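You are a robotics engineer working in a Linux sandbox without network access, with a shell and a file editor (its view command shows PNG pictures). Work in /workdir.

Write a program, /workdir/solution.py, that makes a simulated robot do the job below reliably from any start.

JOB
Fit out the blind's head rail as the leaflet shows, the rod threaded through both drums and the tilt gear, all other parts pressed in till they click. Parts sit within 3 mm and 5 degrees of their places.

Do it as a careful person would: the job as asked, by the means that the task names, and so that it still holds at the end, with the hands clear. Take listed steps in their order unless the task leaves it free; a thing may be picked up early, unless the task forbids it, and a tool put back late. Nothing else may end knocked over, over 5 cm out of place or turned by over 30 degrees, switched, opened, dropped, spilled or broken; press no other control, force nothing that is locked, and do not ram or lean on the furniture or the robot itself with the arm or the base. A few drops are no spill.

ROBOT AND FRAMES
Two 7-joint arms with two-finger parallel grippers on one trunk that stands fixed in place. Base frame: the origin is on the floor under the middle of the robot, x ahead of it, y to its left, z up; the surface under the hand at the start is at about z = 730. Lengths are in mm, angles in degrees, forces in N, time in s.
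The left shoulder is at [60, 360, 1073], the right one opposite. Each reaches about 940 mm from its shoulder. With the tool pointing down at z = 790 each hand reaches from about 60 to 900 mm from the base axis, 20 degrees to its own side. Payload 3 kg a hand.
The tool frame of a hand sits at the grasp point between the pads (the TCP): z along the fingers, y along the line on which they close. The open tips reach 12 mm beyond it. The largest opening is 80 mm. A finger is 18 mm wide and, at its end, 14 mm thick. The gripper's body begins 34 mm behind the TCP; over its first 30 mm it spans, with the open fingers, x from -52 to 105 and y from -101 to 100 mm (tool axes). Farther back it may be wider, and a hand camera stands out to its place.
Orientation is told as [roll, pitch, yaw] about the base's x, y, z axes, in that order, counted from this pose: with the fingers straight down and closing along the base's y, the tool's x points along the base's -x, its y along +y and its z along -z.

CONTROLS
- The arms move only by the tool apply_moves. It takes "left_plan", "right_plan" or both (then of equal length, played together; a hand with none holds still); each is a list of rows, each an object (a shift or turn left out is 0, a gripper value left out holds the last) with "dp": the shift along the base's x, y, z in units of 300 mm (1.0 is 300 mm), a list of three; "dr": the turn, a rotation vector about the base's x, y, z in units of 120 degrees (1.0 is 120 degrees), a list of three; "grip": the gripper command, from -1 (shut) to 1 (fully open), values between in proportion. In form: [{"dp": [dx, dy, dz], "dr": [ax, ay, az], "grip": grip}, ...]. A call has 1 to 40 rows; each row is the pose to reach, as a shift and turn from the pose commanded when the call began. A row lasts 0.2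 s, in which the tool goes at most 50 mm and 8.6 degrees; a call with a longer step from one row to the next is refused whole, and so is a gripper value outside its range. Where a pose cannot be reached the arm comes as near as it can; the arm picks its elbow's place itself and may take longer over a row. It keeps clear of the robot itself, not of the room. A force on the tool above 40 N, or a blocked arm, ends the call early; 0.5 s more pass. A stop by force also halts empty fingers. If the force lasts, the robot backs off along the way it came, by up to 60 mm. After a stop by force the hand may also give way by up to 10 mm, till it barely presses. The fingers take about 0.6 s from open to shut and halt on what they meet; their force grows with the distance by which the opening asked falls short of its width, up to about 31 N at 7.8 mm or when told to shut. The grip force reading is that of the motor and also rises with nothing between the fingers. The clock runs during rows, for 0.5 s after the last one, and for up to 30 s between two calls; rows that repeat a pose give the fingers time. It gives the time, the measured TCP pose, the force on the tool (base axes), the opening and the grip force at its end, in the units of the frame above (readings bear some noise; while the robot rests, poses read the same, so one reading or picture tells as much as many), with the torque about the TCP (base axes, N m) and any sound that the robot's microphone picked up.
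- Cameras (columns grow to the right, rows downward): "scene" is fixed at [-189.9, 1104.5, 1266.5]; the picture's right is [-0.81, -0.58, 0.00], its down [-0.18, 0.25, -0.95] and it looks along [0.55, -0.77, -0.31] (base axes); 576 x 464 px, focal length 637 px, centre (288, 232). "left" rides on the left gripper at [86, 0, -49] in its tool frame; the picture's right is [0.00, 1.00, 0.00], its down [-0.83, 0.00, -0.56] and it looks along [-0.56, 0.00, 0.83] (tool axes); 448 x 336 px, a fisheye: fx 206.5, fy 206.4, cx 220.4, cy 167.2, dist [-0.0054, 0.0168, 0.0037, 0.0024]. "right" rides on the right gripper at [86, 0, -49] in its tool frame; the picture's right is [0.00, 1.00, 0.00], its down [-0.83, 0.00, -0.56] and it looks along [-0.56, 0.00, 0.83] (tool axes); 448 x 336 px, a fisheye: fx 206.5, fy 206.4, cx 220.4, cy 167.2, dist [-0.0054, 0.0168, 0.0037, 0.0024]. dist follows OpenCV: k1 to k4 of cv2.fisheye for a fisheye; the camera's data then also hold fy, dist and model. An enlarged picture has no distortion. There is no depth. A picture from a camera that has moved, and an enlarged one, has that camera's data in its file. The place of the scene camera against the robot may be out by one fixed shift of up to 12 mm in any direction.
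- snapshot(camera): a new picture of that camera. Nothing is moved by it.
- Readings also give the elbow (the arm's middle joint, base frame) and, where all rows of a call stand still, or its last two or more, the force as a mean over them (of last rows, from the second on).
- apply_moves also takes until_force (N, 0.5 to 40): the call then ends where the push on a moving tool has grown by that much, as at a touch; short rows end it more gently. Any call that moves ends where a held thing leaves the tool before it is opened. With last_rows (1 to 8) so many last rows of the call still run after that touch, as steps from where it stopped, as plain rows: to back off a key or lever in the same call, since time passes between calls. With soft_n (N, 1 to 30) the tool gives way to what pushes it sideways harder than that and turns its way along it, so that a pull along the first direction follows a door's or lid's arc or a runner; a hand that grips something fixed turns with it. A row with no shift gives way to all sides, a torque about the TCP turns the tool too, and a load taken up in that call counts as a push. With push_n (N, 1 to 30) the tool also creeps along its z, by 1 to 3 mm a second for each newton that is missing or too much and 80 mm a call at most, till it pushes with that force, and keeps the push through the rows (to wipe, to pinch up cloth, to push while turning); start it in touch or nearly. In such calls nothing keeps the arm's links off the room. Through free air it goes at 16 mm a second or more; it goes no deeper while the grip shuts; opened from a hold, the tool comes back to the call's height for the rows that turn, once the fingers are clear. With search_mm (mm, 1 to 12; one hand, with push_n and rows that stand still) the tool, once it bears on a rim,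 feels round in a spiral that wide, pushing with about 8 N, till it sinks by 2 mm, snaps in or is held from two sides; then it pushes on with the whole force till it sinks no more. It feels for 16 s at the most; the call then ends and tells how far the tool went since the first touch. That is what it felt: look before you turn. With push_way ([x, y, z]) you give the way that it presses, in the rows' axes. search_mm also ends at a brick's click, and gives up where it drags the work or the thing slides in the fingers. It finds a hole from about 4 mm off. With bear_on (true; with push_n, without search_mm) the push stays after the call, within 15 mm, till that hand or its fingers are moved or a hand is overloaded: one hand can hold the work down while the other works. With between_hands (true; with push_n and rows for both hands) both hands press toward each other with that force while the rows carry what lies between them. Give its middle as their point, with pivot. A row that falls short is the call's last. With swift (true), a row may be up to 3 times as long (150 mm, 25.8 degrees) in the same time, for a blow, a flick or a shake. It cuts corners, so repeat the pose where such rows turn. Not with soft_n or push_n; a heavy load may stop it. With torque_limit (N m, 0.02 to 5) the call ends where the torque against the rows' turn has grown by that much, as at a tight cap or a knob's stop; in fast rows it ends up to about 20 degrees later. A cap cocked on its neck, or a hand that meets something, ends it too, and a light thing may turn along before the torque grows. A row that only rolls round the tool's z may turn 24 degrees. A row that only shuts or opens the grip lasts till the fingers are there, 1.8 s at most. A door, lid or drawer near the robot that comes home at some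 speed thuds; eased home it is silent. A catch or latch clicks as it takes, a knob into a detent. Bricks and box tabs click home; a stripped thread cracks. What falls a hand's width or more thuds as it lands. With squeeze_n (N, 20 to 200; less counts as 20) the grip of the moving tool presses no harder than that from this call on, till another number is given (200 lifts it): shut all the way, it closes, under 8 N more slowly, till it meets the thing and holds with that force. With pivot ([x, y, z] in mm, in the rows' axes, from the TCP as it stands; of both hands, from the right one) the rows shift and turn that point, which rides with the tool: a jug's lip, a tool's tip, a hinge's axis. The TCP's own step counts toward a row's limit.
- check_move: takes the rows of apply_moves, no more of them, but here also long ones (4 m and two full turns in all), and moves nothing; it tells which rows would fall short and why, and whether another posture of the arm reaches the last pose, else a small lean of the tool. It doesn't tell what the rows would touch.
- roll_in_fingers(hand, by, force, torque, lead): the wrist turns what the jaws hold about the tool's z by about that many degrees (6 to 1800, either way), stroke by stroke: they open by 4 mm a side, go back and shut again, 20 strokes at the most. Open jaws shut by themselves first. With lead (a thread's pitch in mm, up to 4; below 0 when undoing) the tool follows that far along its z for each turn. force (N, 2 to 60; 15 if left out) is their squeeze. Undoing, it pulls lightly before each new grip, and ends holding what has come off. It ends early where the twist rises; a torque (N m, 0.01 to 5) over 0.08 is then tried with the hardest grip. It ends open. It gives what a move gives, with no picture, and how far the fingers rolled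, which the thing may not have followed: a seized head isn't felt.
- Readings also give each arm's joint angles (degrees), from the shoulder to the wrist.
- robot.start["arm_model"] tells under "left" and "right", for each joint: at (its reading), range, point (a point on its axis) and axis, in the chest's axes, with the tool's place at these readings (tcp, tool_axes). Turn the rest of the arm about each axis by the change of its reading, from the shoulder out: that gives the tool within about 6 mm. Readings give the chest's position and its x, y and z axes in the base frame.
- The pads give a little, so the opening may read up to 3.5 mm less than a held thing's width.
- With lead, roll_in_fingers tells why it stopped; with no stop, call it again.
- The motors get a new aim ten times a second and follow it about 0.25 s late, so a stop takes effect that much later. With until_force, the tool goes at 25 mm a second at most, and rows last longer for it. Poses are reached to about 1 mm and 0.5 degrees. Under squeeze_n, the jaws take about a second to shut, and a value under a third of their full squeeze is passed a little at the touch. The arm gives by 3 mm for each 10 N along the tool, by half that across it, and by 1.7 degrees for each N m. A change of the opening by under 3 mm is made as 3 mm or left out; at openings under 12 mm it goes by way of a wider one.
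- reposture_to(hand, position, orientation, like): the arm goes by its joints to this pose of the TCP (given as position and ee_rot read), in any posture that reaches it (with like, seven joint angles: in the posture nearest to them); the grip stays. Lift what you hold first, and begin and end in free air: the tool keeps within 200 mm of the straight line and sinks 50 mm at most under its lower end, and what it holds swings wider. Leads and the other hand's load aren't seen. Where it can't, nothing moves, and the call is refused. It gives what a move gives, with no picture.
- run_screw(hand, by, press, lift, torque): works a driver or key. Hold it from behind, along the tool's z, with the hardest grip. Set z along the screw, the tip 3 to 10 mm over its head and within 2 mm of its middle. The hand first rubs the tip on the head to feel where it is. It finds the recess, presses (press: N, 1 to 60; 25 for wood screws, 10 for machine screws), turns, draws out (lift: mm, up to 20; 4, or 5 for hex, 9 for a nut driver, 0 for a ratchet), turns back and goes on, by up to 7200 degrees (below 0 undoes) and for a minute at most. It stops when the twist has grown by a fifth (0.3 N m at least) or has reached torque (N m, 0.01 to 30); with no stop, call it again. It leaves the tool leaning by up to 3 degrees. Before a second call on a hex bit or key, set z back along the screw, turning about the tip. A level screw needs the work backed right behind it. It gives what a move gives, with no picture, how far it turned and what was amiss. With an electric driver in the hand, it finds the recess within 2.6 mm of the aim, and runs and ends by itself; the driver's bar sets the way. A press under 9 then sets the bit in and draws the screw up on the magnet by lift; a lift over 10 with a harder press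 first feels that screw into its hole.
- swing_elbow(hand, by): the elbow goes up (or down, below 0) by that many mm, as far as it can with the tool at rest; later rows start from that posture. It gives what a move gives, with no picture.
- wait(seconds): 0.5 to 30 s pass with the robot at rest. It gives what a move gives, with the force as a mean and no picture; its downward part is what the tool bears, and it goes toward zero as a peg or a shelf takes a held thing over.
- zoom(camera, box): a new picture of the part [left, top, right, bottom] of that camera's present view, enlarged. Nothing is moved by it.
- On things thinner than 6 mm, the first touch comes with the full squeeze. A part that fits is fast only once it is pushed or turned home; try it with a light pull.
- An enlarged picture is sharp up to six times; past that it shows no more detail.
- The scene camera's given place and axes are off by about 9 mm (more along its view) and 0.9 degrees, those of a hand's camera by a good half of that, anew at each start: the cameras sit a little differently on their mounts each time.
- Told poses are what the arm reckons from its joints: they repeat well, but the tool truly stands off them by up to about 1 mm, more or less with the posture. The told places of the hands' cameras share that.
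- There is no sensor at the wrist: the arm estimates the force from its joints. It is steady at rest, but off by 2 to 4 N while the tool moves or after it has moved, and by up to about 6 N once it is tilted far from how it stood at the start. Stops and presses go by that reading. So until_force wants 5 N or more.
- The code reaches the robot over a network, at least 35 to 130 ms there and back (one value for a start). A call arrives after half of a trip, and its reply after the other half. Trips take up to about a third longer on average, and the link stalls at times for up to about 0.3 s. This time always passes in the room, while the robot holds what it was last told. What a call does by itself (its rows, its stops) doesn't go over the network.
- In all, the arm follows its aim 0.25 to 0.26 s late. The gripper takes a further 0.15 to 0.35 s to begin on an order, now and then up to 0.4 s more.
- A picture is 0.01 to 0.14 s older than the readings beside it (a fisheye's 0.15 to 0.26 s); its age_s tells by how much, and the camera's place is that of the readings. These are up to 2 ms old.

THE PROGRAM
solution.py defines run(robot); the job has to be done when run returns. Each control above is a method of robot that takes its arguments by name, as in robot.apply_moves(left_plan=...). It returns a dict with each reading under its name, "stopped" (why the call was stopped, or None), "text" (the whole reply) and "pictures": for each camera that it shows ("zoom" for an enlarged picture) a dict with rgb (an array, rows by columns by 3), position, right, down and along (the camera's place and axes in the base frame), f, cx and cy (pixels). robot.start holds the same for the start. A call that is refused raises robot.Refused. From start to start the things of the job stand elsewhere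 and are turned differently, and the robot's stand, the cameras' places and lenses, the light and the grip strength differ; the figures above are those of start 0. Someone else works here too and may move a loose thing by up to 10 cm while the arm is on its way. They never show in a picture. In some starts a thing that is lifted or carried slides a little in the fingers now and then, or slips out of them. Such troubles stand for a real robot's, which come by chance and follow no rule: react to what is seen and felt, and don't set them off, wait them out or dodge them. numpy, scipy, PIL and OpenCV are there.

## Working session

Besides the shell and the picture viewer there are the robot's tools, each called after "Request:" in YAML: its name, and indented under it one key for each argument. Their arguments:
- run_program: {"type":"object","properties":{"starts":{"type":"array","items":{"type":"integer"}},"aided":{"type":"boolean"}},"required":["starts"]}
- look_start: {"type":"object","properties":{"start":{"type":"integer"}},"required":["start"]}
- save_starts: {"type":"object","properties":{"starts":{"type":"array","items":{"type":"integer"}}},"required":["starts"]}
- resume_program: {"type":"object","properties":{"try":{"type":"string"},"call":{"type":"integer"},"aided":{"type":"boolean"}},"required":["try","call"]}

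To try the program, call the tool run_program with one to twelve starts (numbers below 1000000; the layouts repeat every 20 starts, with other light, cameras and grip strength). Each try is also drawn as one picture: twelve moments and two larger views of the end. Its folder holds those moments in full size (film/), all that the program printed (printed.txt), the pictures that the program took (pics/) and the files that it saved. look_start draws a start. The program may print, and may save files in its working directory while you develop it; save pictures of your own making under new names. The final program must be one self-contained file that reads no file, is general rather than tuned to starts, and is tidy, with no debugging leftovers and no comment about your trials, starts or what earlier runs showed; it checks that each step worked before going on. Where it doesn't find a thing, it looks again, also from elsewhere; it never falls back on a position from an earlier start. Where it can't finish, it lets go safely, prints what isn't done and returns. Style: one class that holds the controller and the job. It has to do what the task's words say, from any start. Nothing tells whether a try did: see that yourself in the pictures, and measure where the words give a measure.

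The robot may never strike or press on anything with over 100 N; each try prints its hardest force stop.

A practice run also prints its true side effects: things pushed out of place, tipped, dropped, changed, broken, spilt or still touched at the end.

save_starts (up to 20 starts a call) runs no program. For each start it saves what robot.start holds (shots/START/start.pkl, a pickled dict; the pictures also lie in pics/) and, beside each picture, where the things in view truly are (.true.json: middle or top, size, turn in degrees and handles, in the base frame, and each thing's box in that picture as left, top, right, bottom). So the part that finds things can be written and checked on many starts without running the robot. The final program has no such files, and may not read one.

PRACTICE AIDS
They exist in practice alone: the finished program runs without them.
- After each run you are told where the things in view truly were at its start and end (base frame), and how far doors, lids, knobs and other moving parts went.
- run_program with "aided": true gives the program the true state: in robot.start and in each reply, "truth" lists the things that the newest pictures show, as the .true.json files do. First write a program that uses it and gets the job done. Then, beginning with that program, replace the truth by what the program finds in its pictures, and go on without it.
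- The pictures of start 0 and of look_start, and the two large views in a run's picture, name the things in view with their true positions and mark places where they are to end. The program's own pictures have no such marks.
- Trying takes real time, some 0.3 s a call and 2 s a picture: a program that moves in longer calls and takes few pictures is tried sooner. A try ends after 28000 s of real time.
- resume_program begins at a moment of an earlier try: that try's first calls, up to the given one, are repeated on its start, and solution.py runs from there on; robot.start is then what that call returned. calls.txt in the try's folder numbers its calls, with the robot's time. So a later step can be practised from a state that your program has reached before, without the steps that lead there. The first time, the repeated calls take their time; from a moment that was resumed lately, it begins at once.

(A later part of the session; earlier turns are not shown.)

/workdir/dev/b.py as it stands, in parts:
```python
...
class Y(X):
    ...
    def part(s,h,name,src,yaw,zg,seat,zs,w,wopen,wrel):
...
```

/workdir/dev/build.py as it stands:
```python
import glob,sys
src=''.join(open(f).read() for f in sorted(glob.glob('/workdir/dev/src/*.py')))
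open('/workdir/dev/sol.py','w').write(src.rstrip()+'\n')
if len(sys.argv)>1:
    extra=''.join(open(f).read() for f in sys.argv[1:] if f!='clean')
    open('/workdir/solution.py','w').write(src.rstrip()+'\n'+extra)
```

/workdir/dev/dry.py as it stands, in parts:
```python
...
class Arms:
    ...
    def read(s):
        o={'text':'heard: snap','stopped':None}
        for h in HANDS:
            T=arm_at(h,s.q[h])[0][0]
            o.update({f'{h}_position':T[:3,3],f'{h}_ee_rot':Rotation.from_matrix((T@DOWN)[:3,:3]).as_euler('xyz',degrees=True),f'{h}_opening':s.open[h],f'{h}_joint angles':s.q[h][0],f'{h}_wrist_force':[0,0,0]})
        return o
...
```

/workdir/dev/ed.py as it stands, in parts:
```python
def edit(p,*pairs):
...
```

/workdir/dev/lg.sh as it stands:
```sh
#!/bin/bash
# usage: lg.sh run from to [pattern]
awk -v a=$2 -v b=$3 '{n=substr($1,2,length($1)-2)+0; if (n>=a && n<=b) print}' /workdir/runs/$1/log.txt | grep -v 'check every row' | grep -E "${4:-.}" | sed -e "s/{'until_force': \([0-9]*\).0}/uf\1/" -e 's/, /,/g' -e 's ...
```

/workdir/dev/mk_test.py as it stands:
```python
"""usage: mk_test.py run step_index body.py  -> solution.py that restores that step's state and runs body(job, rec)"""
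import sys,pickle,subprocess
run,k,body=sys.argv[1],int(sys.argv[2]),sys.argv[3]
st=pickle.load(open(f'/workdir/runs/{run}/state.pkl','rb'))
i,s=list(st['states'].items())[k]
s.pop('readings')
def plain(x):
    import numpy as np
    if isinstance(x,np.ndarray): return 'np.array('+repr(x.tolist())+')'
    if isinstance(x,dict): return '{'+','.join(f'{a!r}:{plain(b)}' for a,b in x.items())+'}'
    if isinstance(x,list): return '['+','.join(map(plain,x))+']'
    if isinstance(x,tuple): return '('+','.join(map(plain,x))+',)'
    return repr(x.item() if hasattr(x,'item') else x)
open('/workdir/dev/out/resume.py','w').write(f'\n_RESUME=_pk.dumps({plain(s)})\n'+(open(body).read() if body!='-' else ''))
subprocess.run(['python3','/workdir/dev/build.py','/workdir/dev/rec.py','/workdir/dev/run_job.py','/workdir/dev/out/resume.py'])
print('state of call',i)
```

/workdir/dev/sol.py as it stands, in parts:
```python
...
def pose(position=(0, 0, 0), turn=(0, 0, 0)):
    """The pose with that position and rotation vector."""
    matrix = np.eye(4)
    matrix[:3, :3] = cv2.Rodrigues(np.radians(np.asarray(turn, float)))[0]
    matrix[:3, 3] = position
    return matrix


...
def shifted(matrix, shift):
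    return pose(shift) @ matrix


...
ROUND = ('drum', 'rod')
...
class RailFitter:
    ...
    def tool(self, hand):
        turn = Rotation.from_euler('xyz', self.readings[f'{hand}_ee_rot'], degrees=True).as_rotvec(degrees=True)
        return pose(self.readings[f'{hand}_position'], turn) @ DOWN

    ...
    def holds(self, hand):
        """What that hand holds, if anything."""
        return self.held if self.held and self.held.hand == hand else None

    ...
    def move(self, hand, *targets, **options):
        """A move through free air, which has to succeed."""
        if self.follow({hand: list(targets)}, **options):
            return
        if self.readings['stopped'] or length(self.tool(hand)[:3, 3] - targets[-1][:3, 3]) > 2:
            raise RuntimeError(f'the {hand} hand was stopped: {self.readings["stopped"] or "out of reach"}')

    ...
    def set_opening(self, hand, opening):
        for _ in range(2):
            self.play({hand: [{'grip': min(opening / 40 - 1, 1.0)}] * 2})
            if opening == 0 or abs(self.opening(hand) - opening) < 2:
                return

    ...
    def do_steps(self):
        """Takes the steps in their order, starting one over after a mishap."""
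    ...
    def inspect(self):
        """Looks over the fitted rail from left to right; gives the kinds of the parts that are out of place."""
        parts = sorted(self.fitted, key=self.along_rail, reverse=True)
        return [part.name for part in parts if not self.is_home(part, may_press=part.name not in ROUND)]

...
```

```bash
cd /workdir/dev; cat > out/body.py <<'E'
def _BODY(job, rec):
    """The rod is let fall over the rail's end."""
    glide=job.glide; done=[]
    def glide2(hand,target,*a,**k):
        if job.holds(hand) and job.held.part.name=='rod' and not done:
            done.append(1); T=job.tool(hand)
            job.move(hand,shifted(T,(0,0,48)),shifted(target,(4,0,0)))
            job.set_opening(hand,14); job.set_opening(hand,0)
            raise RuntimeError('test drop')
        return glide(hand,target,*a,**k)
    job.glide=glide2
    globals()['_STOP']='brace'
    job.steps=job.steps[:1]; job.loose=[t for t in job.loose]
    job.do_steps()
E
python3 mk_test.py 021_start59 8 out/body.py
```

```text
state of call 169
```

Request:
resume_program:
  try: "021_start59"
  call: 169

```text
start 59: the program ran to its end; ended at 457 s after 71 calls; force stops 0; side effects: none; picture: runs/024_start59/film.png
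truly, at the start (base frame, mm): tape drum middle [598.0, -118.0, 766.0], turned -90.0 degrees; tape drum middle [598.0, -203.0, 766.0], turned -90.0 degrees; tilt rod middle [691.0, 17.0, 769.0], turned -90.0 degrees; cord lock middle [562.0, -26.0, 756.0], turned 47.0 degrees; end plug middle [680.0, 357.0, 773.0], turned -90.0 degrees; drum cradle middle [622.0, 96.0, 769.0], turned 85.0 degrees; end plug middle [680.0, -323.0, 773.0], turned -90.0 degrees; drum cradle middle [641.0, 445.0, 759.0], turned -96.0 degrees; tilt gear middle [674.0, 266.0, 773.0], turned -69.0 degrees; centre brace middle [598.0, 37.0, 773.0], turned -90.0 degrees; head rail middle [490.0, 147.0, 768.0], turned -90.0 degrees; teal work board middle [570.0, 17.0, 751.0], turned -90.0 degrees; leaflet middle [908.0, 62.0, 863.0], turned -90.0 degrees
truly, at the end (base frame, mm): tape drum middle [490.0, 244.0, 773.0], turned -89.0 degrees; tape drum middle [491.0, 54.0, 773.0], turned -90.0 degrees; tilt rod middle [490.0, 148.0, 773.0], turned -90.0 degrees; cord lock middle [491.0, -27.0, 759.0], turned 90.0 degrees; end plug middle [490.0, 367.0, 776.0], turned -90.0 degrees; drum cradle middle [491.0, 53.0, 773.0], turned 90.0 degrees; end plug middle [680.0, -323.0, 773.0], turned -90.0 degrees; drum cradle middle [490.0, 243.0, 773.0], turned -89.0 degrees; tilt gear middle [490.0, 328.0, 776.0], turned -90.0 degrees; centre brace middle [598.0, 37.0, 773.0], turned -90.0 degrees; teal work board middle [570.0, 17.0, 751.0], turned -90.0 degrees; head rail middle [490.0, 148.0, 768.0], turned -90.0 degrees; leaflet middle [908.0, 62.0, 863.0], turned -90.0 degrees
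tilt rod: test drop
```

```bash
cd /workdir/dev; python3 sm.py 024; W=170 bash lg.sh 024_start59 8 36 'FOUND rod|PRINT|heard|sight_rod|o6|rod_end|rod_from'; cat > out/body.py <<'E'
def _BODY(job, rec):
    """The rod is let fall askew over the rail's wall."""
    glide=job.glide; done=[]
    def glide2(hand,target,*a,**k):
        if job.holds(hand) and job.held.part.name=='rod' and not done:
            done.append(1); T=job.tool(hand)
            job.move(hand,shifted(T,(0,0,48)),shifted(target,(55,95,0))@pose(turn=(0,0,-12)))
            job.set_opening(hand,14); job.set_opening(hand,0)
            raise RuntimeError('test drop')
        return glide(hand,target,*a,**k)
    job.glide=glide2
    job.steps=job.steps[:1]
    job.do_steps()
E
python3 mk_test.py 021_start59 8 out/body.py
```

```text
024_start59  |0 ro !11: tilt rod: test drop |11 ro 199.2 208.7 209.2 real 179 sim 456.8
[8] t341.5 R n2 p[691.0,-9.9,778.5] r[0.0,0.2,89.8] F[-0.2,0.9,1.9] o6.1 
[9] t344.3 R n11 p[494.8,-229.7,825.3] r[0.0,0.2,90.2] F[-0.6,1.6,1.9] o6.1 
[11] PRINT tilt rod: test drop
[18] rod_from -> <[492.5,-201.5,763.0] [0.0,0.0,2.0]> 1.3s
[18] FOUND rod [492.6,-201.46,763.0] [0.0,0.0,1.17] 0
[29] rod_end -> -0.00 0.0s
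[32] t386.0 R n2 p[494.1,-229.0,769.5] r[0.0,-3.1,90.5] F[0.2,1.5,0.7] o6.1 
[33] t388.1 R n7 p[490.5,-229.2,826.0] r[0.1,-0.1,90.1] F[-0.8,3.2,0.4] o6.1 
[36] rod_end -> -5.00 0.0s
[36] sight_rod tip [-0.12,-141.78,43.82] held <[0.4,-24.7,7.5] [-127.3,127.0,0.2]>
state of call 169
```

Request:
resume_program:
  try: "021_start59"
  call: 169

```text
start 59: the program ran to its end; ended at 462 s after 77 calls; force stops 0; side effects: none; picture: runs/025_start59/film.png
truly, at the start (base frame, mm): tape drum middle [598.0, -118.0, 766.0], turned -90.0 degrees; tape drum middle [598.0, -203.0, 766.0], turned -90.0 degrees; tilt rod middle [691.0, 17.0, 769.0], turned -90.0 degrees; cord lock middle [562.0, -26.0, 756.0], turned 47.0 degrees; end plug middle [680.0, 357.0, 773.0], turned -90.0 degrees; drum cradle middle [622.0, 96.0, 769.0], turned 85.0 degrees; end plug middle [680.0, -323.0, 773.0], turned -90.0 degrees; drum cradle middle [641.0, 445.0, 759.0], turned -96.0 degrees; tilt gear middle [674.0, 266.0, 773.0], turned -69.0 degrees; centre brace middle [598.0, 37.0, 773.0], turned -90.0 degrees; head rail middle [490.0, 147.0, 768.0], turned -90.0 degrees; teal work board middle [570.0, 17.0, 751.0], turned -90.0 degrees; leaflet middle [908.0, 62.0, 863.0], turned -90.0 degrees
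truly, at the end (base frame, mm): tape drum middle [490.0, 244.0, 773.0], turned -90.0 degrees; tape drum middle [490.0, 54.0, 773.0], turned -90.0 degrees; tilt rod middle [490.0, 149.0, 773.0], turned -90.0 degrees; cord lock middle [491.0, -27.0, 759.0], turned 90.0 degrees; end plug middle [490.0, 367.0, 776.0], turned -90.0 degrees; drum cradle middle [490.0, 53.0, 773.0], turned 90.0 degrees; end plug middle [680.0, -323.0, 773.0], turned -90.0 degrees; drum cradle middle [490.0, 243.0, 773.0], turned -89.0 degrees; tilt gear middle [490.0, 328.0, 776.0], turned -90.0 degrees; centre brace middle [598.0, 37.0, 773.0], turned -90.0 degrees; teal work board middle [570.0, 17.0, 751.0], turned -90.0 degrees; head rail middle [490.0, 148.0, 768.0], turned -90.0 degrees; leaflet middle [908.0, 62.0, 863.0], turned -90.0 degrees
tilt rod: test drop
```

```bash
cd /workdir/dev; python3 sm.py 025; W=170 bash lg.sh 025_start59 8 36 'FOUND rod|PRINT|heard|sight_rod|o6|rod_end|rod_from'; W=200 bash lg.sh 021_start59 212 330 'identify|PRINT|likely' | awk 'NR<=6 || /PRINT/'; grep -c identify ../runs/021_start59/log.txt; W=200 bash lg.sh 021_start60 44 60 | grep -v register
```

```text
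025_start59  |0 ro !11: tilt rod: test drop |11 ro 202.3 209.4 210.2 real 204 sim 461.6
[8] t341.8 R n2 p[690.7,-8.4,778.7] r[0.0,0.3,89.9] F[-2.4,0.8,0.1] o6.1 
[9] t344.2 R n9 p[545.4,-135.2,826.5] r[0.1,0.2,102.3] F[-1.3,2.1,2.7] o6.1 
[11] PRINT tilt rod: test drop
[18] rod_from -> <[539.1,-121.1,763.0] [0.0,0.0,12.0]> 1.7s
[18] FOUND rod [541.96,-120.47,763.0] [-0.0,-0.0,12.94] 0
[29] rod_end -> 13.50 0.0s
[32] t384.9 R n2 p[547.4,-134.0,783.5] r[-0.1,-7.4,102.2] F[-2.2,2.8,0.4] o6.1 
[33] t387.3 R n9 p[491.0,-229.8,826.2] r[0.3,0.2,90.0] F[0.0,2.7,0.6] o6.1 
[36] rod_end -> -3.00 0.0s
[36] sight_rod tip [0.95,-140.0,44.41] held <[0.2,-26.6,7.5] [127.3,-127.1,0.2]>
[212] PRINT tilt rod: a drum has come out of its cradle
[216] likely_spots -> ([684.69,106.37,758.0],[589.69,-118.63,758.0],[369.69,111.37,758.0],[364.69,51.37,758.0],[354.69,-443.63,758.0]) 0.5s
[218] identify drum [684.69,106.37,758.0] -> (<[690.6,92.9,750.9] [0.7,-0.5,180.0]>,0.60) 5.4s
[220] identify drum [490.2,51.48,758.0] -> (<[509.2,80.7,788.6] [121.6,-121.2,-7.6]>,0.32) 24.6s
[222] identify drum [490.13,101.48,758.0] -> (<[508.5,79.1,770.3] [18.8,-13.7,87.4]>,0.29) 24.2s
[224] identify drum [490.28,1.48,758.0] -> (<[502.8,26.5,750.4] [32.8,-19.4,85.4]>,0.32) 26.9s
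[270] PRINT tape drum: it is not in sight
[328] PRINT tilt rod: a drum has come out of its cradle
75
[45] best_fit -> (<[604.2,360.4,730.7] [0.3,0.4,134.4]>,0.95) 0.6s
[45] best_fit -> (<[604.7,360.8,729.4] [0.4,0.6,134.2]>,0.94) 0.6s
[45] identify gear [604.63,366.7,758.0] -> (<[604.2,360.4,730.7] [0.3,0.4,134.4]>,0.95) 1.8s
[45] likely_spots -> ([534.63,-283.3,758.0],[534.63,411.7,758.0],[569.63,-303.3,758.0],[499.63,-263.3,758.0],[219.63,366.7,758.0],[214.63,466.7,758.0]) 0.7s
[45] best_fit -> (<[531.1,-273.2,747.6] [0.4,-1.1,-179.7]>,0.96) 0.3s
[45] identify plug [534.63,-283.3,758.0] -> (<[531.1,-273.2,747.6] [0.4,-1.1,-179.7]>,0.96) 0.5s
[45] best_fit -> (<[529.5,406.3,748.1] [0.1,0.3,-179.9]>,0.94) 0.6s
[45] identify plug [534.63,411.7,758.0] -> (<[529.5,406.3,748.1] [0.1,0.3,-179.9]>,0.94) 1.0s
[45] FOUND rod [543.32,66.7,763.0] [-0.0,-0.0,0.19] 0
[45] FOUND brace [448.12,86.81,773.0] [-0.0,-0.0,-179.97] 0
[45] FOUND lock [409.24,-4.16,756.0] [0.0,0.0,91.63] 0
[45] FOUND drum [448.39,-68.68,765.0] [-0.0,0.0,-179.93] 0
[45] FOUND drum [448.53,-153.8,765.0] [0.0,0.0,-179.98] 0
[45] FOUND cradle [447.95,171.85,769.25] [0.0,0.0,-179.98] 0
[45] FOUND cradle [511.77,460.9,769.25] [0.0,-0.0,14.16] 0
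[45] FOUND gear [604.73,360.75,755.0] [0.0,0.0,134.19] 0
[45] FOUND plug [530.79,-272.41,773.0] [0.0,-0.0,-179.86] 0
[45] FOUND plug [529.49,406.1,773.0] [0.0,0.0,-179.81] 0
[45] choose -> None 0.6s
[45] choose -> {hand=right grip={pose=<[0.0,0.0,17.0] [124.7,124.7,-5.4]> width=50.00 cost=0.35} opening=60.00} 2.6s
[46] t111.0 L n6 p[580.5,510.1,1039.2] r[-0.5,0.1,-0.2] F[-1.9,0.8,-2.5] o80.0 
[47] t113.0 R n7 p[404.0,-4.4,831.2] r[0.1,-5.0,1.8] F[0.8,-0.3,2.1] o60.0 
[48] best_fit -> (<[408.8,-4.1,748.2] [0.4,0.3,91.7]>,0.80) 0.1s
[48] confirm -> None 0.3s
[49] t117.1 R n5 p[409.3,-4.4,764.4] r[0.1,-4.9,1.8] F[1.6,0.2,0.7] o60.0 uf12 
[50] t119.0 R n2 p[409.4,-4.4,764.4] r[0.1,-4.9,1.8] F[1.6,0.3,1.1] o49.5 
[51] t120.1 R n3 p[409.6,-4.0,835.0] r[0.1,-4.9,1.7] F[0.1,1.6,0.7] o49.5 
[52] t124.6 R n19 p[339.2,-123.0,835.3] r[0.1,-5.0,89.5] F[2.0,-0.6,0.9] o49.5 
[53] best_fit -> (<[339.1,-122.8,818.9] [0.1,0.2,179.5]>,0.83) 0.0s
[53] best_fit -> (<[339.1,-122.9,818.9] [0.1,0.7,179.5]>,0.81) 0.0s
[53] in hand lock moved by <[0.1,-0.2,0.6] [0.1,0.0,0.0]>
[54] t125.8 R n2 p[339.9,-123.6,834.0] r[-0.1,-5.1,90.3] F[2.5,-0.2,0.6] o49.5 
[55] t129.2 R n3 p[340.7,-122.6,769.1] r[-0.1,-5.1,89.9] F[0.3,-0.5,1.6] o49.5 uf12 
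[56] t130.7 R n5 p[340.4,-123.5,764.7] r[-0.1,-5.1,89.9] F[-0.2,0.2,1.6] o49.5 uf12 stopped in row 5 (right hand): force changed by as much as was asked; the commanded pose now lies on the row's
[57] t132.1 R n2 p[340.4,-123.5,764.7] r[-0.1,-5.1,89.9] F[-0.2,0.2,1.3] o60.5 
[58] t133.8 R n6 p[340.4,-128.1,829.9] r[-0.1,-5.1,89.9] F[0.4,0.3,3.3] o60.5 
[58] rearrange -> True 4.3s
[58] choose -> {hand=right grip={pose=<[0.0,0.0,22.0] [180.0,-0.0,0.0]> width=30.00 cost=0.00} opening=44.00} 0.2s
[59] t138.9 R n19 p[339.6,-123.1,831.1] r[0.2,-0.1,0.2] F[1.1,-0.1,0.5] o44.4 
[60] best_fit -> (<[340.8,-124.0,748.0] [-0.3,-0.3,179.9]>,0.83) 0.0s
[60] confirm -> None 0.2s
```

```bash
cd /workdir/dev; python3 - <<'E'
from ed import edit
edit('60_steps.py',("may_press=part.name not in ROUND)]","may_press=part.name in ('gear', 'brace', 'plug'))]"))
E
cd ..; python3 dev/build.py; cat > dev/unused.py <<'E'
import ast,re,sys,collections
src=open('/workdir/dev/sol.py').read(); t=ast.parse(src)
names=collections.Counter()
for n in ast.walk(t):
    if isinstance(n,ast.Name) and isinstance(n.ctx,ast.Load): names[n.id]+=1
    if isinstance(n,ast.Attribute) and isinstance(n.ctx,ast.Load): names[n.attr]+=1
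for n in ast.walk(t):
    if isinstance(n,(ast.FunctionDef,ast.ClassDef)) and not names[n.name] and n.name not in('run','__init__'): print('unused def',n.name)
    if isinstance(n,ast.FunctionDef):
        used={x.id for x in ast.walk(n) if isinstance(x,ast.Name) and isinstance(x.ctx,ast.Load)}
        for x in ast.walk(n):
            if isinstance(x,ast.Name) and isinstance(x.ctx,ast.Store) and x.id not in used and x.id!='_': print('unused local',n.name,x.id)
            if isinstance(x,ast.arg) and x.arg not in used and x.arg!='self': print('unused arg',n.name,x.arg)
    if isinstance(n,(ast.Import,ast.ImportFrom)):
        for a in n.names:
            if not names[a.asname or a.name]: print('unused import',a.name)
    if isinstance(n,ast.Attribute) and isinstance(n.ctx,ast.Store) and not names[n.attr]: print('unused attr',n.attr)
for n in t.body:
    if isinstance(n,ast.Assign):
        for x in n.targets:
            if not names[x.id]: print('unused const',x.id)
import builtins
top={x.id for n in t.body if isinstance(n,ast.Assign) for x in n.targets}|{n.name for n in t.body if isinstance(n,(ast.FunctionDef,ast.ClassDef))}|{a.asname or a.name for n in t.body if isinstance(n,(ast.Import,ast.ImportFrom)) for a in n.names}|set(dir(builtins))
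def fns(body):
    for n in body:
        if isinstance(n,ast.FunctionDef): yield n
        if isinstance(n,ast.ClassDef): yield from fns(n.body)
for n in fns(t.body):
    loc={x.id for x in ast.walk(n) if isinstance(x,ast.Name) and isinstance(x.ctx,ast.Store)}|{x.arg for x in ast.walk(n) if isinstance(x,ast.arg)}|{x.name for x in ast.walk(n) if isinstance(x,(ast.FunctionDef,ast.ExceptHandler)) and x is not n}
    for x in ast.walk(n):
        if isinstance(x,ast.Name) and x.id not in loc|top: print('UNDEFINED',n.name,x.id)
    for s in (loc&top)-set(dir(builtins)): print('shadows',n.name,s)
cls=[n for n in t.body if isinstance(n,ast.ClassDef)][0]
have={n.name for n in cls.body if isinstance(n,ast.FunctionDef)}|{x.attr for x in ast.walk(cls) if isinstance(x,ast.Attribute) and isinstance(x.ctx,ast.Store)}
for x in ast.walk(cls):
    if isinstance(x,ast.Attribute) and isinstance(x.value,ast.Name) and x.value.id=='self' and x.attr not in have: print('NO ATTR',x.attr)
L=[len(l) for l in src.split('\n')]; print(len(L),'lines; over 120:',sum(l>120 for l in L),'max',max(L))
E
python3 dev/unused.py; python3 dev/build.py dev/rec.py dev/run_job.py; rm -rf dev/src_026; cp -r dev/src dev/src_026; cp dev/sol.py dev/out/sol_026.py
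```

```text
unused local make_shape tangent
unused local search score
unused local search score
shadows outline run
1939 lines; over 120: 39 max 138
```

Request:
run_program:
  starts: [79,41,63,45,48,71,53,57,72,76,67,80]

```text
start 79: the program ran to its end; ended at 1123 s after 555 calls; force stops 0; side effects: none; picture: runs/026_start79/film.png
truly, at the start (base frame, mm): tape drum middle [598.0, -118.0, 766.0], turned -90.0 degrees; tape drum middle [598.0, -203.0, 766.0], turned -90.0 degrees; tilt rod middle [691.0, 17.0, 769.0], turned -90.0 degrees; cord lock middle [562.0, -26.0, 756.0], turned 47.0 degrees; end plug middle [680.0, 357.0, 773.0], turned -90.0 degrees; drum cradle middle [622.0, 96.0, 769.0], turned 85.0 degrees; end plug middle [680.0, -323.0, 773.0], turned -90.0 degrees; drum cradle middle [641.0, 445.0, 759.0], turned -96.0 degrees; tilt gear middle [674.0, 266.0, 773.0], turned -69.0 degrees; centre brace middle [598.0, 37.0, 773.0], turned -90.0 degrees; head rail middle [490.0, 147.0, 768.0], turned -90.0 degrees; teal work board middle [570.0, 17.0, 751.0], turned -90.0 degrees
truly, at the end (base frame, mm): tape drum middle [491.0, 244.0, 773.0], turned -90.0 degrees; tape drum middle [490.0, 54.0, 773.0], turned -90.0 degrees; tilt rod middle [490.0, 148.0, 773.0], turned -90.0 degrees; cord lock middle [490.0, -27.0, 759.0], turned 90.0 degrees; end plug middle [491.0, 367.0, 776.0], turned -91.0 degrees; drum cradle middle [490.0, 53.0, 773.0], turned 90.0 degrees; end plug middle [489.0, -70.0, 776.0], turned -90.0 degrees; drum cradle middle [491.0, 243.0, 773.0], turned -90.0 degrees; tilt gear middle [491.0, 328.0, 776.0], turned -90.0 degrees; centre brace middle [490.0, 148.0, 776.0], turned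 -91.0 degrees
drum cradle: it is no longer where it was found
end plug: the right hand was stopped: stopped in row 9 (right hand): the held thing left the tool; the commanded pose is now the measured one
end plug: the right hand was stopped: stopped in row 16 (right hand): the held thing left the tool; the commanded pose is now the measured one
end plug: it could not be stood up
end plug: it could not be stood up
end plug: it could not be stood up
The head rail is fitted out.

start 41: the program ran to its end; ended at 506 s after 282 calls; force stops 0; side effects: none; picture: runs/026_start41/film.png
truly, at the start (base frame, mm): tape drum middle [498.0, -118.0, 766.0], turned -90.0 degrees; tape drum middle [498.0, -203.0, 766.0], turned -90.0 degrees; tilt rod middle [591.0, 17.0, 769.0], turned -90.0 degrees; cord lock middle [416.0, -216.0, 756.0], turned -59.0 degrees; end plug middle [580.0, 357.0, 773.0], turned -90.0 degrees; drum cradle middle [541.0, 441.0, 760.0], turned 10.0 degrees; end plug middle [580.0, -323.0, 773.0], turned -90.0 degrees; drum cradle middle [478.0, 112.0, 769.0], turned -99.0 degrees; tilt gear middle [569.0, 303.0, 773.0], turned 47.0 degrees; centre brace middle [498.0, 37.0, 773.0], turned -90.0 degrees; head rail middle [390.0, 147.0, 768.0], turned -90.0 degrees; teal work board middle [470.0, 17.0, 751.0], turned -90.0 degrees; leaflet middle [850.0, 87.0, 863.0], turned -92.0 degrees
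truly, at the end (base frame, mm): tape drum middle [391.0, 244.0, 773.0], turned -90.0 degrees; tape drum middle [390.0, 54.0, 773.0], turned -90.0 degrees; tilt rod middle [391.0, 148.0, 773.0], turned -90.0 degrees; cord lock middle [390.0, -27.0, 759.0], turned -90.0 degrees; end plug middle [391.0, 367.0, 776.0], turned -90.0 degrees; drum cradle middle [391.0, 243.0, 773.0], turned 90.0 degrees; end plug middle [390.0, -71.0, 776.0], turned -90.0 degrees; drum cradle middle [390.0, 53.0, 773.0], turned -90.0 degrees; tilt gear middle [391.0, 328.0, 776.0], turned 90.0 degrees; centre brace middle [390.0, 148.0, 776.0], turned -90.0 degrees
tilt rod: the right hand was stopped: stopped in row 4 (right hand): the held thing left the tool; the commanded pose is now the measured one
The head rail is fitted out.

start 63: the program ran to its end; ended at 530 s after 258 calls; force stops 0; side effects: none; picture: runs/026_start63/film.png
truly, at the start (base frame, mm): tape drum middle [498.0, -118.0, 766.0], turned -90.0 degrees; tape drum middle [498.0, -203.0, 766.0], turned -90.0 degrees; tilt rod middle [591.0, 17.0, 769.0], turned -90.0 degrees; cord lock middle [425.0, -189.0, 756.0], turned 62.0 degrees; end plug middle [580.0, 357.0, 773.0], turned -90.0 degrees; drum cradle middle [603.0, 433.0, 764.0], turned 49.0 degrees; end plug middle [580.0, -323.0, 773.0], turned -90.0 degrees; drum cradle middle [522.0, 153.0, 769.0], turned -56.0 degrees; tilt gear middle [683.0, 269.0, 755.0], turned -110.0 degrees; centre brace middle [498.0, 37.0, 773.0], turned -90.0 degrees; head rail middle [390.0, 147.0, 768.0], turned -90.0 degrees; teal work board middle [470.0, 17.0, 751.0], turned -90.0 degrees; leaflet middle [841.0, -1.0, 863.0], turned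 -100.0 degrees
truly, at the end (base frame, mm): tape drum middle [389.0, 244.0, 773.0], turned -91.0 degrees; tape drum middle [389.0, 54.0, 773.0], turned -90.0 degrees; tilt rod middle [389.0, 148.0, 773.0], turned -90.0 degrees; cord lock middle [389.0, -27.0, 759.0], turned 90.0 degrees; end plug middle [390.0, 368.0, 776.0], turned -91.0 degrees; drum cradle middle [390.0, 243.0, 773.0], turned 89.0 degrees; end plug middle [390.0, -71.0, 776.0], turned -90.0 degrees; drum cradle middle [390.0, 53.0, 773.0], turned -90.0 degrees; tilt gear middle [390.0, 328.0, 776.0], turned -90.0 degrees; centre brace middle [390.0, 148.0, 776.0], turned -91.0 degrees
The head rail is fitted out.

start 45: the program ran to its end; ended at 665 s after 391 calls; force stops 0; side effects: none; picture: runs/026_start45/film.png
truly, at the start (base frame, mm): tape drum middle [448.0, -118.0, 766.0], turned -90.0 degrees; tape drum middle [448.0, -203.0, 766.0], turned -90.0 degrees; tilt rod middle [541.0, 17.0, 769.0], turned -90.0 degrees; cord lock middle [365.0, -236.0, 756.0], turned 9.0 degrees; end plug middle [530.0, 357.0, 773.0], turned -90.0 degrees; drum cradle middle [414.0, 96.0, 769.0], turned 30.0 degrees; end plug middle [530.0, -323.0, 773.0], turned -90.0 degrees; drum cradle middle [455.0, -26.0, 769.0], turned -144.0 degrees; tilt gear middle [611.0, 375.0, 755.0], turned -97.0 degrees; centre brace middle [448.0, 37.0, 773.0], turned -90.0 degrees; leaflet middle [708.0, 20.0, 863.0], turned -93.0 degrees; teal work board middle [420.0, 17.0, 751.0], turned -90.0 degrees; head rail middle [340.0, 147.0, 768.0], turned -90.0 degrees
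truly, at the end (base frame, mm): tape drum middle [341.0, 243.0, 773.0], turned -90.0 degrees; tape drum middle [340.0, 54.0, 773.0], turned 90.0 degrees; tilt rod middle [341.0, 148.0, 773.0], turned -90.0 degrees; cord lock middle [340.0, -27.0, 759.0], turned -90.0 degrees; end plug middle [341.0, 367.0, 776.0], turned 90.0 degrees; drum cradle middle [341.0, 243.0, 773.0], turned 90.0 degrees; end plug middle [340.0, -71.0, 776.0], turned -90.0 degrees; drum cradle middle [340.0, 53.0, 773.0], turned -90.0 degrees; tilt gear middle [341.0, 328.0, 776.0], turned -90.0 degrees; centre brace middle [340.0, 148.0, 776.0], turned -90.0 degrees
cord lock: the right hand was stopped: stopped in row 4 (right hand): the held thing left the tool; the commanded pose is now the measured one
end plug: the left hand was stopped: stopped in row 14 (left hand): the held thing left the tool; the commanded pose is now the measured one
tape drum: the right hand was stopped: stopped in row 3 (right hand): the held thing left the tool; the commanded pose is now the measured one
The head rail is fitted out.

start 48: the program ran to its end; ended at 462 s after 253 calls; force stops 0; side effects: none; picture: runs/026_start48/film.png
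truly, at the start (base frame, mm): tape drum middle [498.0, -218.0, 766.0], turned -90.0 degrees; tape drum middle [498.0, -303.0, 766.0], turned -90.0 degrees; tilt rod middle [591.0, -83.0, 769.0], turned -90.0 degrees; cord lock middle [428.0, -279.0, 756.0], turned 86.0 degrees; end plug middle [580.0, 257.0, 773.0], turned -90.0 degrees; drum cradle middle [473.0, 199.0, 769.0], turned 75.0 degrees; end plug middle [580.0, -423.0, 773.0], turned -90.0 degrees; drum cradle middle [514.0, 43.0, 769.0], turned -16.0 degrees; tilt gear middle [652.0, 237.0, 755.0], turned 172.0 degrees; centre brace middle [498.0, -63.0, 773.0], turned -90.0 degrees; teal work board middle [470.0, -83.0, 751.0], turned -90.0 degrees; leaflet middle [781.0, -116.0, 863.0], turned -82.0 degrees; head rail middle [390.0, 47.0, 768.0], turned -90.0 degrees
truly, at the end (base frame, mm): tape drum middle [390.0, 144.0, 773.0], turned 90.0 degrees; tape drum middle [390.0, -46.0, 773.0], turned -90.0 degrees; tilt rod middle [390.0, 49.0, 773.0], turned -90.0 degrees; cord lock middle [390.0, -127.0, 759.0], turned 90.0 degrees; end plug middle [390.0, 266.0, 776.0], turned -90.0 degrees; drum cradle middle [390.0, 143.0, 773.0], turned 90.0 degrees; end plug middle [390.0, -171.0, 776.0], turned -90.0 degrees; drum cradle middle [390.0, -47.0, 773.0], turned -90.0 degrees; tilt gear middle [390.0, 228.0, 776.0], turned -90.0 degrees; centre brace middle [390.0, 48.0, 776.0], turned -90.0 degrees
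The head rail is fitted out.

start 71: the program ran to its end; ended at 492 s after 271 calls; force stops 0; side effects: none; picture: runs/026_start71/film.png
truly, at the start (base frame, mm): tape drum middle [498.0, -68.0, 766.0], turned -90.0 degrees; tape drum middle [498.0, -153.0, 766.0], turned -90.0 degrees; tilt rod middle [591.0, 67.0, 769.0], turned -90.0 degrees; cord lock middle [504.0, 27.0, 756.0], turned -84.0 degrees; end plug middle [580.0, 407.0, 773.0], turned -90.0 degrees; drum cradle middle [491.0, 422.0, 769.0], turned 8.0 degrees; end plug middle [580.0, -273.0, 773.0], turned -90.0 degrees; drum cradle middle [489.0, 200.0, 769.0], turned 50.0 degrees; tilt gear middle [672.0, 381.0, 755.0], turned 37.0 degrees; centre brace middle [498.0, 87.0, 773.0], turned -90.0 degrees; teal work board middle [470.0, 67.0, 751.0], turned -90.0 degrees; head rail middle [390.0, 197.0, 768.0], turned -90.0 degrees; leaflet middle [804.0, 1.0, 863.0], turned -94.0 degrees
truly, at the end (base frame, mm): tape drum middle [390.0, 294.0, 773.0], turned -90.0 degrees; tape drum middle [390.0, 104.0, 773.0], turned -90.0 degrees; tilt rod middle [390.0, 199.0, 773.0], turned -90.0 degrees; cord lock middle [390.0, 23.0, 759.0], turned -90.0 degrees; end plug middle [391.0, 417.0, 776.0], turned -91.0 degrees; drum cradle middle [390.0, 293.0, 773.0], turned 90.0 degrees; end plug middle [390.0, -21.0, 776.0], turned -90.0 degrees; drum cradle middle [390.0, 103.0, 773.0], turned 90.0 degrees; tilt gear middle [391.0, 378.0, 776.0], turned 90.0 degrees; centre brace middle [390.0, 198.0, 776.0], turned -90.0 degrees
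tape drum: it is no longer where it was found
The head rail is fitted out.

start 53: the program ran to its end; ended at 540 s after 292 calls; force stops 0; side effects: none; picture: runs/026_start53/film.png
truly, at the start (base frame, mm): tape drum middle [448.0, -118.0, 766.0], turned -90.0 degrees; tape drum middle [448.0, -203.0, 766.0], turned -90.0 degrees; tilt rod middle [541.0, 17.0, 769.0], turned -90.0 degrees; cord lock middle [402.0, -20.0, 756.0], turned 10.0 degrees; end plug middle [530.0, 357.0, 773.0], turned -90.0 degrees; drum cradle middle [483.0, 409.0, 769.0], turned 51.0 degrees; end plug middle [530.0, -323.0, 773.0], turned -90.0 degrees; drum cradle middle [448.0, 190.0, 769.0], turned -118.0 degrees; tilt gear middle [507.0, 307.0, 773.0], turned 89.0 degrees; centre brace middle [448.0, 37.0, 773.0], turned -90.0 degrees; head rail middle [340.0, 147.0, 768.0], turned -90.0 degrees; teal work board middle [420.0, 17.0, 751.0], turned -90.0 degrees; leaflet middle [771.0, 76.0, 863.0], turned -107.0 degrees
truly, at the end (base frame, mm): tape drum middle [340.0, 244.0, 773.0], turned 90.0 degrees; tape drum middle [340.0, 54.0, 773.0], turned 90.0 degrees; tilt rod middle [340.0, 148.0, 773.0], turned -90.0 degrees; cord lock middle [340.0, -27.0, 759.0], turned 90.0 degrees; end plug middle [340.0, 367.0, 776.0], turned 90.0 degrees; drum cradle middle [340.0, 243.0, 773.0], turned 90.0 degrees; end plug middle [340.0, -71.0, 776.0], turned -91.0 degrees; drum cradle middle [340.0, 53.0, 773.0], turned -90.0 degrees; tilt gear middle [340.0, 328.0, 776.0], turned 90.0 degrees; centre brace middle [340.0, 148.0, 776.0], turned -90.0 degrees
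The head rail is fitted out.

start 57: the program ran to its end; ended at 583 s after 291 calls; force stops 0; side effects: none; picture: runs/026_start57/film.png
truly, at the start (base frame, mm): tape drum middle [448.0, -168.0, 766.0], turned -90.0 degrees; tape drum middle [448.0, -253.0, 766.0], turned -90.0 degrees; tilt rod middle [541.0, -33.0, 769.0], turned -90.0 degrees; cord lock middle [432.0, -92.0, 756.0], turned 28.0 degrees; end plug middle [530.0, 307.0, 773.0], turned -90.0 degrees; drum cradle middle [454.0, 311.0, 769.0], turned -55.0 degrees; end plug middle [530.0, -373.0, 773.0], turned -90.0 degrees; drum cradle middle [427.0, 165.0, 769.0], turned 140.0 degrees; tilt gear middle [566.0, 261.0, 773.0], turned 74.0 degrees; centre brace middle [448.0, -13.0, 773.0], turned -90.0 degrees; teal work board middle [420.0, -33.0, 751.0], turned -90.0 degrees; head rail middle [340.0, 97.0, 768.0], turned -90.0 degrees; leaflet middle [792.0, 15.0, 863.0], turned -71.0 degrees
truly, at the end (base frame, mm): tape drum middle [339.0, 194.0, 773.0], turned 90.0 degrees; tape drum middle [339.0, 4.0, 773.0], turned -90.0 degrees; tilt rod middle [339.0, 98.0, 773.0], turned -90.0 degrees; cord lock middle [339.0, -77.0, 759.0], turned -90.0 degrees; end plug middle [339.0, 318.0, 776.0], turned -90.0 degrees; drum cradle middle [339.0, 193.0, 773.0], turned -90.0 degrees; end plug middle [339.0, -121.0, 776.0], turned -90.0 degrees; drum cradle middle [339.0, 3.0, 773.0], turned 90.0 degrees; tilt gear middle [339.0, 278.0, 776.0], turned 90.0 degrees; centre brace middle [339.0, 98.0, 776.0], turned -90.0 degrees
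The head rail is fitted out.

start 72: the program ran to its end; ended at 520 s after 278 calls; force stops 0; side effects: none; picture: runs/026_start72/film.png
truly, at the start (base frame, mm): tape drum middle [448.0, -168.0, 766.0], turned -90.0 degrees; tape drum middle [448.0, -253.0, 766.0], turned -90.0 degrees; tilt rod middle [541.0, -33.0, 769.0], turned -90.0 degrees; cord lock middle [442.0, 170.0, 756.0], turned 120.0 degrees; end plug middle [530.0, 307.0, 773.0], turned -90.0 degrees; drum cradle middle [426.0, 244.0, 769.0], turned 119.0 degrees; end plug middle [530.0, -373.0, 773.0], turned -90.0 degrees; drum cradle middle [465.0, 46.0, 769.0], turned 14.0 degrees; tilt gear middle [614.0, 239.0, 755.0], turned -114.0 degrees; centre brace middle [448.0, -13.0, 773.0], turned -90.0 degrees; head rail middle [340.0, 97.0, 768.0], turned -90.0 degrees; leaflet middle [793.0, 10.0, 863.0], turned -103.0 degrees; teal work board middle [420.0, -33.0, 751.0], turned -90.0 degrees
truly, at the end (base frame, mm): tape drum middle [340.0, 194.0, 773.0], turned 90.0 degrees; tape drum middle [340.0, 4.0, 773.0], turned -90.0 degrees; tilt rod middle [340.0, 98.0, 773.0], turned -90.0 degrees; cord lock middle [340.0, -77.0, 759.0], turned 90.0 degrees; end plug middle [339.0, 317.0, 776.0], turned 90.0 degrees; drum cradle middle [339.0, 193.0, 773.0], turned 90.0 degrees; end plug middle [340.0, -121.0, 776.0], turned -90.0 degrees; drum cradle middle [340.0, 3.0, 773.0], turned 90.0 degrees; tilt gear middle [339.0, 278.0, 776.0], turned -90.0 degrees; centre brace middle [340.0, 98.0, 776.0], turned -90.0 degrees
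The head rail is fitted out.

start 76: the program ran to its end; ended at 550 s after 275 calls; force stops 0; side effects: none; picture: runs/026_start76/film.png
truly, at the start (base frame, mm): tape drum middle [498.0, -118.0, 766.0], turned -90.0 degrees; tape drum middle [498.0, -203.0, 766.0], turned -90.0 degrees; tilt rod middle [591.0, 17.0, 769.0], turned -90.0 degrees; cord lock middle [403.0, -171.0, 756.0], turned 166.0 degrees; end plug middle [580.0, 357.0, 773.0], turned -90.0 degrees; drum cradle middle [482.0, 105.0, 769.0], turned -30.0 degrees; end plug middle [580.0, -323.0, 773.0], turned -90.0 degrees; drum cradle middle [550.0, 466.0, 753.0], turned 73.0 degrees; tilt gear middle [654.0, 252.0, 755.0], turned 80.0 degrees; centre brace middle [498.0, 37.0, 773.0], turned -90.0 degrees; head rail middle [390.0, 147.0, 768.0], turned -90.0 degrees; teal work board middle [470.0, 17.0, 751.0], turned -90.0 degrees; leaflet middle [831.0, 59.0, 863.0], turned -82.0 degrees
truly, at the end (base frame, mm): tape drum middle [391.0, 243.0, 773.0], turned -90.0 degrees; tape drum middle [391.0, 54.0, 773.0], turned -90.0 degrees; tilt rod middle [391.0, 150.0, 773.0], turned -90.0 degrees; cord lock middle [390.0, -27.0, 759.0], turned 90.0 degrees; end plug middle [390.0, 366.0, 776.0], turned -90.0 degrees; drum cradle middle [390.0, 53.0, 773.0], turned 90.0 degrees; end plug middle [390.0, -71.0, 776.0], turned -90.0 degrees; drum cradle middle [390.0, 243.0, 773.0], turned 90.0 degrees; tilt gear middle [390.0, 328.0, 776.0], turned 90.0 degrees; centre brace middle [390.0, 148.0, 776.0], turned -90.0 degrees
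The head rail is fitted out.

start 67: the program ran to its end; ended at 551 s after 274 calls; force stops 0; side effects: none; picture: runs/026_start67/film.png
truly, at the start (base frame, mm): tape drum middle [548.0, -268.0, 766.0], turned -90.0 degrees; tape drum middle [548.0, -353.0, 766.0], turned -90.0 degrees; tilt rod middle [641.0, -133.0, 769.0], turned -90.0 degrees; cord lock middle [464.0, -369.0, 756.0], turned 124.0 degrees; end plug middle [630.0, 207.0, 773.0], turned -90.0 degrees; drum cradle middle [596.0, 289.0, 762.0], turned -47.0 degrees; end plug middle [630.0, -473.0, 773.0], turned -90.0 degrees; drum cradle middle [519.0, -33.0, 769.0], turned -175.0 degrees; tilt gear middle [715.0, 80.0, 747.0], turned 94.0 degrees; centre brace middle [548.0, -113.0, 773.0], turned -90.0 degrees; teal work board middle [520.0, -133.0, 751.0], turned -90.0 degrees; head rail middle [440.0, -3.0, 768.0], turned -90.0 degrees; leaflet middle [851.0, -126.0, 863.0], turned -91.0 degrees
truly, at the end (base frame, mm): tape drum middle [440.0, 94.0, 773.0], turned -91.0 degrees; tape drum middle [440.0, -96.0, 774.0], turned -90.0 degrees; tilt rod middle [440.0, -1.0, 773.0], turned -90.0 degrees; cord lock middle [440.0, -177.0, 759.0], turned 90.0 degrees; end plug middle [440.0, 217.0, 776.0], turned -90.0 degrees; drum cradle middle [440.0, 93.0, 773.0], turned -91.0 degrees; end plug middle [440.0, -221.0, 776.0], turned -90.0 degrees; drum cradle middle [440.0, -97.0, 773.0], turned 90.0 degrees; tilt gear middle [440.0, 178.0, 776.0], turned 91.0 degrees; centre brace middle [440.0, -2.0, 776.0], turned -90.0 degrees
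The head rail is fitted out.

start 80: the program ran to its end; ended at 601 s after 298 calls; force stops 1, the hardest at 40 N; side effects: none; picture: runs/026_start80/film.png
truly, at the start (base frame, mm): tape drum middle [448.0, -68.0, 766.0], turned -90.0 degrees; tape drum middle [448.0, -153.0, 766.0], turned -90.0 degrees; tilt rod middle [541.0, 67.0, 769.0], turned -90.0 degrees; cord lock middle [409.0, -4.0, 756.0], turned -178.0 degrees; end plug middle [530.0, 407.0, 773.0], turned -90.0 degrees; drum cradle middle [512.0, 461.0, 769.0], turned 104.0 degrees; end plug middle [530.0, -273.0, 773.0], turned -90.0 degrees; drum cradle middle [448.0, 172.0, 769.0], turned -90.0 degrees; tilt gear middle [605.0, 361.0, 755.0], turned -136.0 degrees; centre brace middle [448.0, 87.0, 773.0], turned -90.0 degrees; teal work board middle [420.0, 67.0, 751.0], turned -90.0 degrees; head rail middle [340.0, 197.0, 768.0], turned -90.0 degrees; leaflet middle [788.0, 76.0, 863.0], turned -86.0 degrees
truly, at the end (base frame, mm): tape drum middle [340.0, 294.0, 773.0], turned -90.0 degrees; tape drum middle [340.0, 104.0, 773.0], turned 90.0 degrees; tilt rod middle [340.0, 199.0, 773.0], turned -90.0 degrees; cord lock middle [340.0, 23.0, 759.0], turned -90.0 degrees; end plug middle [340.0, 417.0, 776.0], turned 90.0 degrees; drum cradle middle [340.0, 293.0, 773.0], turned 90.0 degrees; end plug middle [340.0, -21.0, 776.0], turned -90.0 degrees; drum cradle middle [340.0, 103.0, 773.0], turned -90.0 degrees; tilt gear middle [340.0, 378.0, 776.0], turned -90.0 degrees; centre brace middle [340.0, 198.0, 776.0], turned -90.0 degrees
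The head rail is fitted out.
```

```bash
cd /workdir/dev; cp ../solution.py last_good_dev.py; python3 sm.py 026 | sed -E 's/: the (left|right) hand was stopped[^|]*/ DROP /g; s/u+/u/g' | cut -c1-420; W=150 bash lg.sh 026_start79 255 540 'FOUND plug|PRINT|in hand|STEP' | head -50
```

```text
026_start41  |24 lo* |61 ge* |77 pl g88* |92 cr* |107 cr* |122 dr |137 dr |152 ro !161: tilt rod DROP |161 ro 202.7 208.7 209.5 |235 br* |251 pl* real 985 sim 505.7
026_start45  |24 lo !52: cord lock DROP |52 lo* |77 ge* |93 plu !107: end plug DROP |107 plu* |141 cr* |156 cru* |180 dru !191: tape drum DROP |191 dr MOVEu REFUSED@228 g233 REFUSED@235 REFUSED@239 |250 dr |266 rou 203.3 205.5 210.9 208.6u 209.8 |335 bru* |360 pl* real 1048 sim 664.8
026_start48  |24 lo* |61 ge* |77 pl* |92 cr* |107 cr* |123 dr |137 dr |152 ro 201.8 209.5 210.2 |208 br g219* |223 pl* real 846 sim 461.7
026_start53  |24 lo MOVE* |75 ge* |91 plu* |114 cr* |129 cru* |153 dru |174 dr |187 rou 204.4 209.3u 209.8 |245 br* |261 pl* mf0.63@280 real 939 sim 540.1
026_start57  |24 lo* |66 ge* |81 pl MOVEu* |113 cru* |131 cr* |147 dru |167 dr |182 rou 202.8 208.6u 209.0 |244 br* |260 pl* real 1148 sim 582.7
026_start63  |24 lo* |65 ge* |80 pl* |95 cr* |110 cr* |126 dr |142 dr |158 ro 203.5 208.1 209.5 |211 br* |227 pl* real 1092 sim 529.8
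026_start67  |24 lo* |66 ge MOVE MOVE* |106 pl* |121 cr* |136 cr* |152 dr |167 dr |182 ro 204.0 209.6 210.8 |229 br* |244 pl* mf0.74@264 real 1090 sim 551.2
026_start71  |24 lo* |64 ge* |80 pl* |95 cr* |110 cr* |125 dr !127: tape drum: it is no longer where it was found |127 dr |149 dr |165 ro 202.9 209.3 210.0 |224 br* |240 pl* real 923 sim 492.4
026_start72  |24 lo* |63 ge* |77 plu* |100 cru* |123 cr* |138 dru |158 dr |173 rou mf0.66@211 202.6 209.1u 210.2 |231 br* |247 pl* real 966 sim 520.0
026_start76  |24 lo* mf0.65@64 |64 ge* |80 pl* |95 cr MOVE* |122 cr* |137 dr |152 dru |172 ro 198.5 210.2 207.9 209.9 210.8 |228 br* |244 pl* mf0.83@263 real 1099 sim 549.7
026_start79  |24 lo* |62 ge* |77 pl* |92 cr* |107 cr !109: drum cradle: it is no longer where it was found |109 cr* |131 dr |144 dr |160 ro 203.7 208.6 209.5 |208 br* PUSH |230 pl !237: end plug DROP |237 plu MOVEu !276: end plug DROP |276 pl MOVE MOVE MOVE MOVE g343 MOVE !345: end plug: it could not be stood up |345 pl MOVE MOVE MOVE MOVE MOVE !411: end plug: it could not be stood up |411 pl MOVE MOVE MOVE MOVE MOVE
026_start80  |24 lo MOVE* |77 ge* |93 plu* |116 cru* LIMIT@132 |135 cru* |154 dru |173 dru |194 ro mf0.62@230 203.5 209.3 210.2 |247 br* |263 pl*u real 1201 sim 600.6
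[260] in hand plug moved by <[-0.3,3.2,0.3] [-11.7,0.1,-0.0]>
[276] PRINT end plug: the right hand was stopped: stopped in row 16 (right hand): the held thing left the tool; the commanded pose is now the measured
[276] STEP plug -219
[284] FOUND plug [505.7,-143.76,754.0] [90.0,0.68,0.68] 0
[292] in hand plug moved by <[0.3,0.8,-0.2] [-0.3,0.0,0.0]>
[304] in hand plug moved by <[0.0,0.8,-0.0] [-0.4,-0.0,-0.0]>
[316] in hand plug moved by <[0.0,-0.2,0.1] [-0.4,0.0,0.0]>
[328] in hand plug moved by <[-0.0,0.5,-0.3] [-0.1,0.0,0.0]>
[340] in hand plug moved by <[0.2,-1.0,-0.1] [-0.5,0.0,0.0]>
[345] PRINT end plug: it could not be stood up
[345] STEP plug -219
[350] FOUND plug [490.36,-173.87,754.0] [90.0,0.13,0.13] 0
[358] in hand plug moved by <[-0.1,0.5,-0.4] [-0.4,-0.0,-0.0]>
[370] in hand plug moved by <[0.1,0.1,-0.2] [-0.2,0.0,0.0]>
[382] in hand plug moved by <[-0.0,-0.2,-0.9] [-0.4,0.0,0.0]>
[394] in hand plug moved by <[0.0,-0.2,-0.3] [-0.3,0.0,0.0]>
[406] in hand plug moved by <[-0.2,-2.1,-1.0] [-0.3,0.1,0.1]>
[411] PRINT end plug: it could not be stood up
[411] STEP plug -219
[417] FOUND plug [489.63,-173.44,754.0] [90.0,0.02,0.02] 0
[425] in hand plug moved by <[-0.3,-0.3,0.1] [-0.2,-0.0,-0.0]>
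[437] in hand plug moved by <[0.3,0.4,0.1] [-0.3,0.0,0.0]>
[449] in hand plug moved by <[0.3,0.1,-0.3] [-0.4,0.0,0.0]>
[461] in hand plug moved by <[0.2,0.0,0.2] [-0.3,0.0,0.0]>
[473] in hand plug moved by <[0.1,-0.1,-0.1] [-0.4,-0.0,-0.0]>
[478] PRINT end plug: it could not be stood up
[478] STEP plug -219
[484] FOUND plug [488.98,-173.85,754.0] [90.0,-0.35,-0.35] 0
[492] in hand plug moved by <[0.4,-0.1,-0.4] [-0.5,-0.0,-0.0]>
[509] in hand plug moved by <[0.2,-2.3,-1.0] [3.8,0.1,-0.0]>
[526] in hand plug moved by <[-0.1,0.9,-0.9] [-1.5,-0.0,-0.2]>
```

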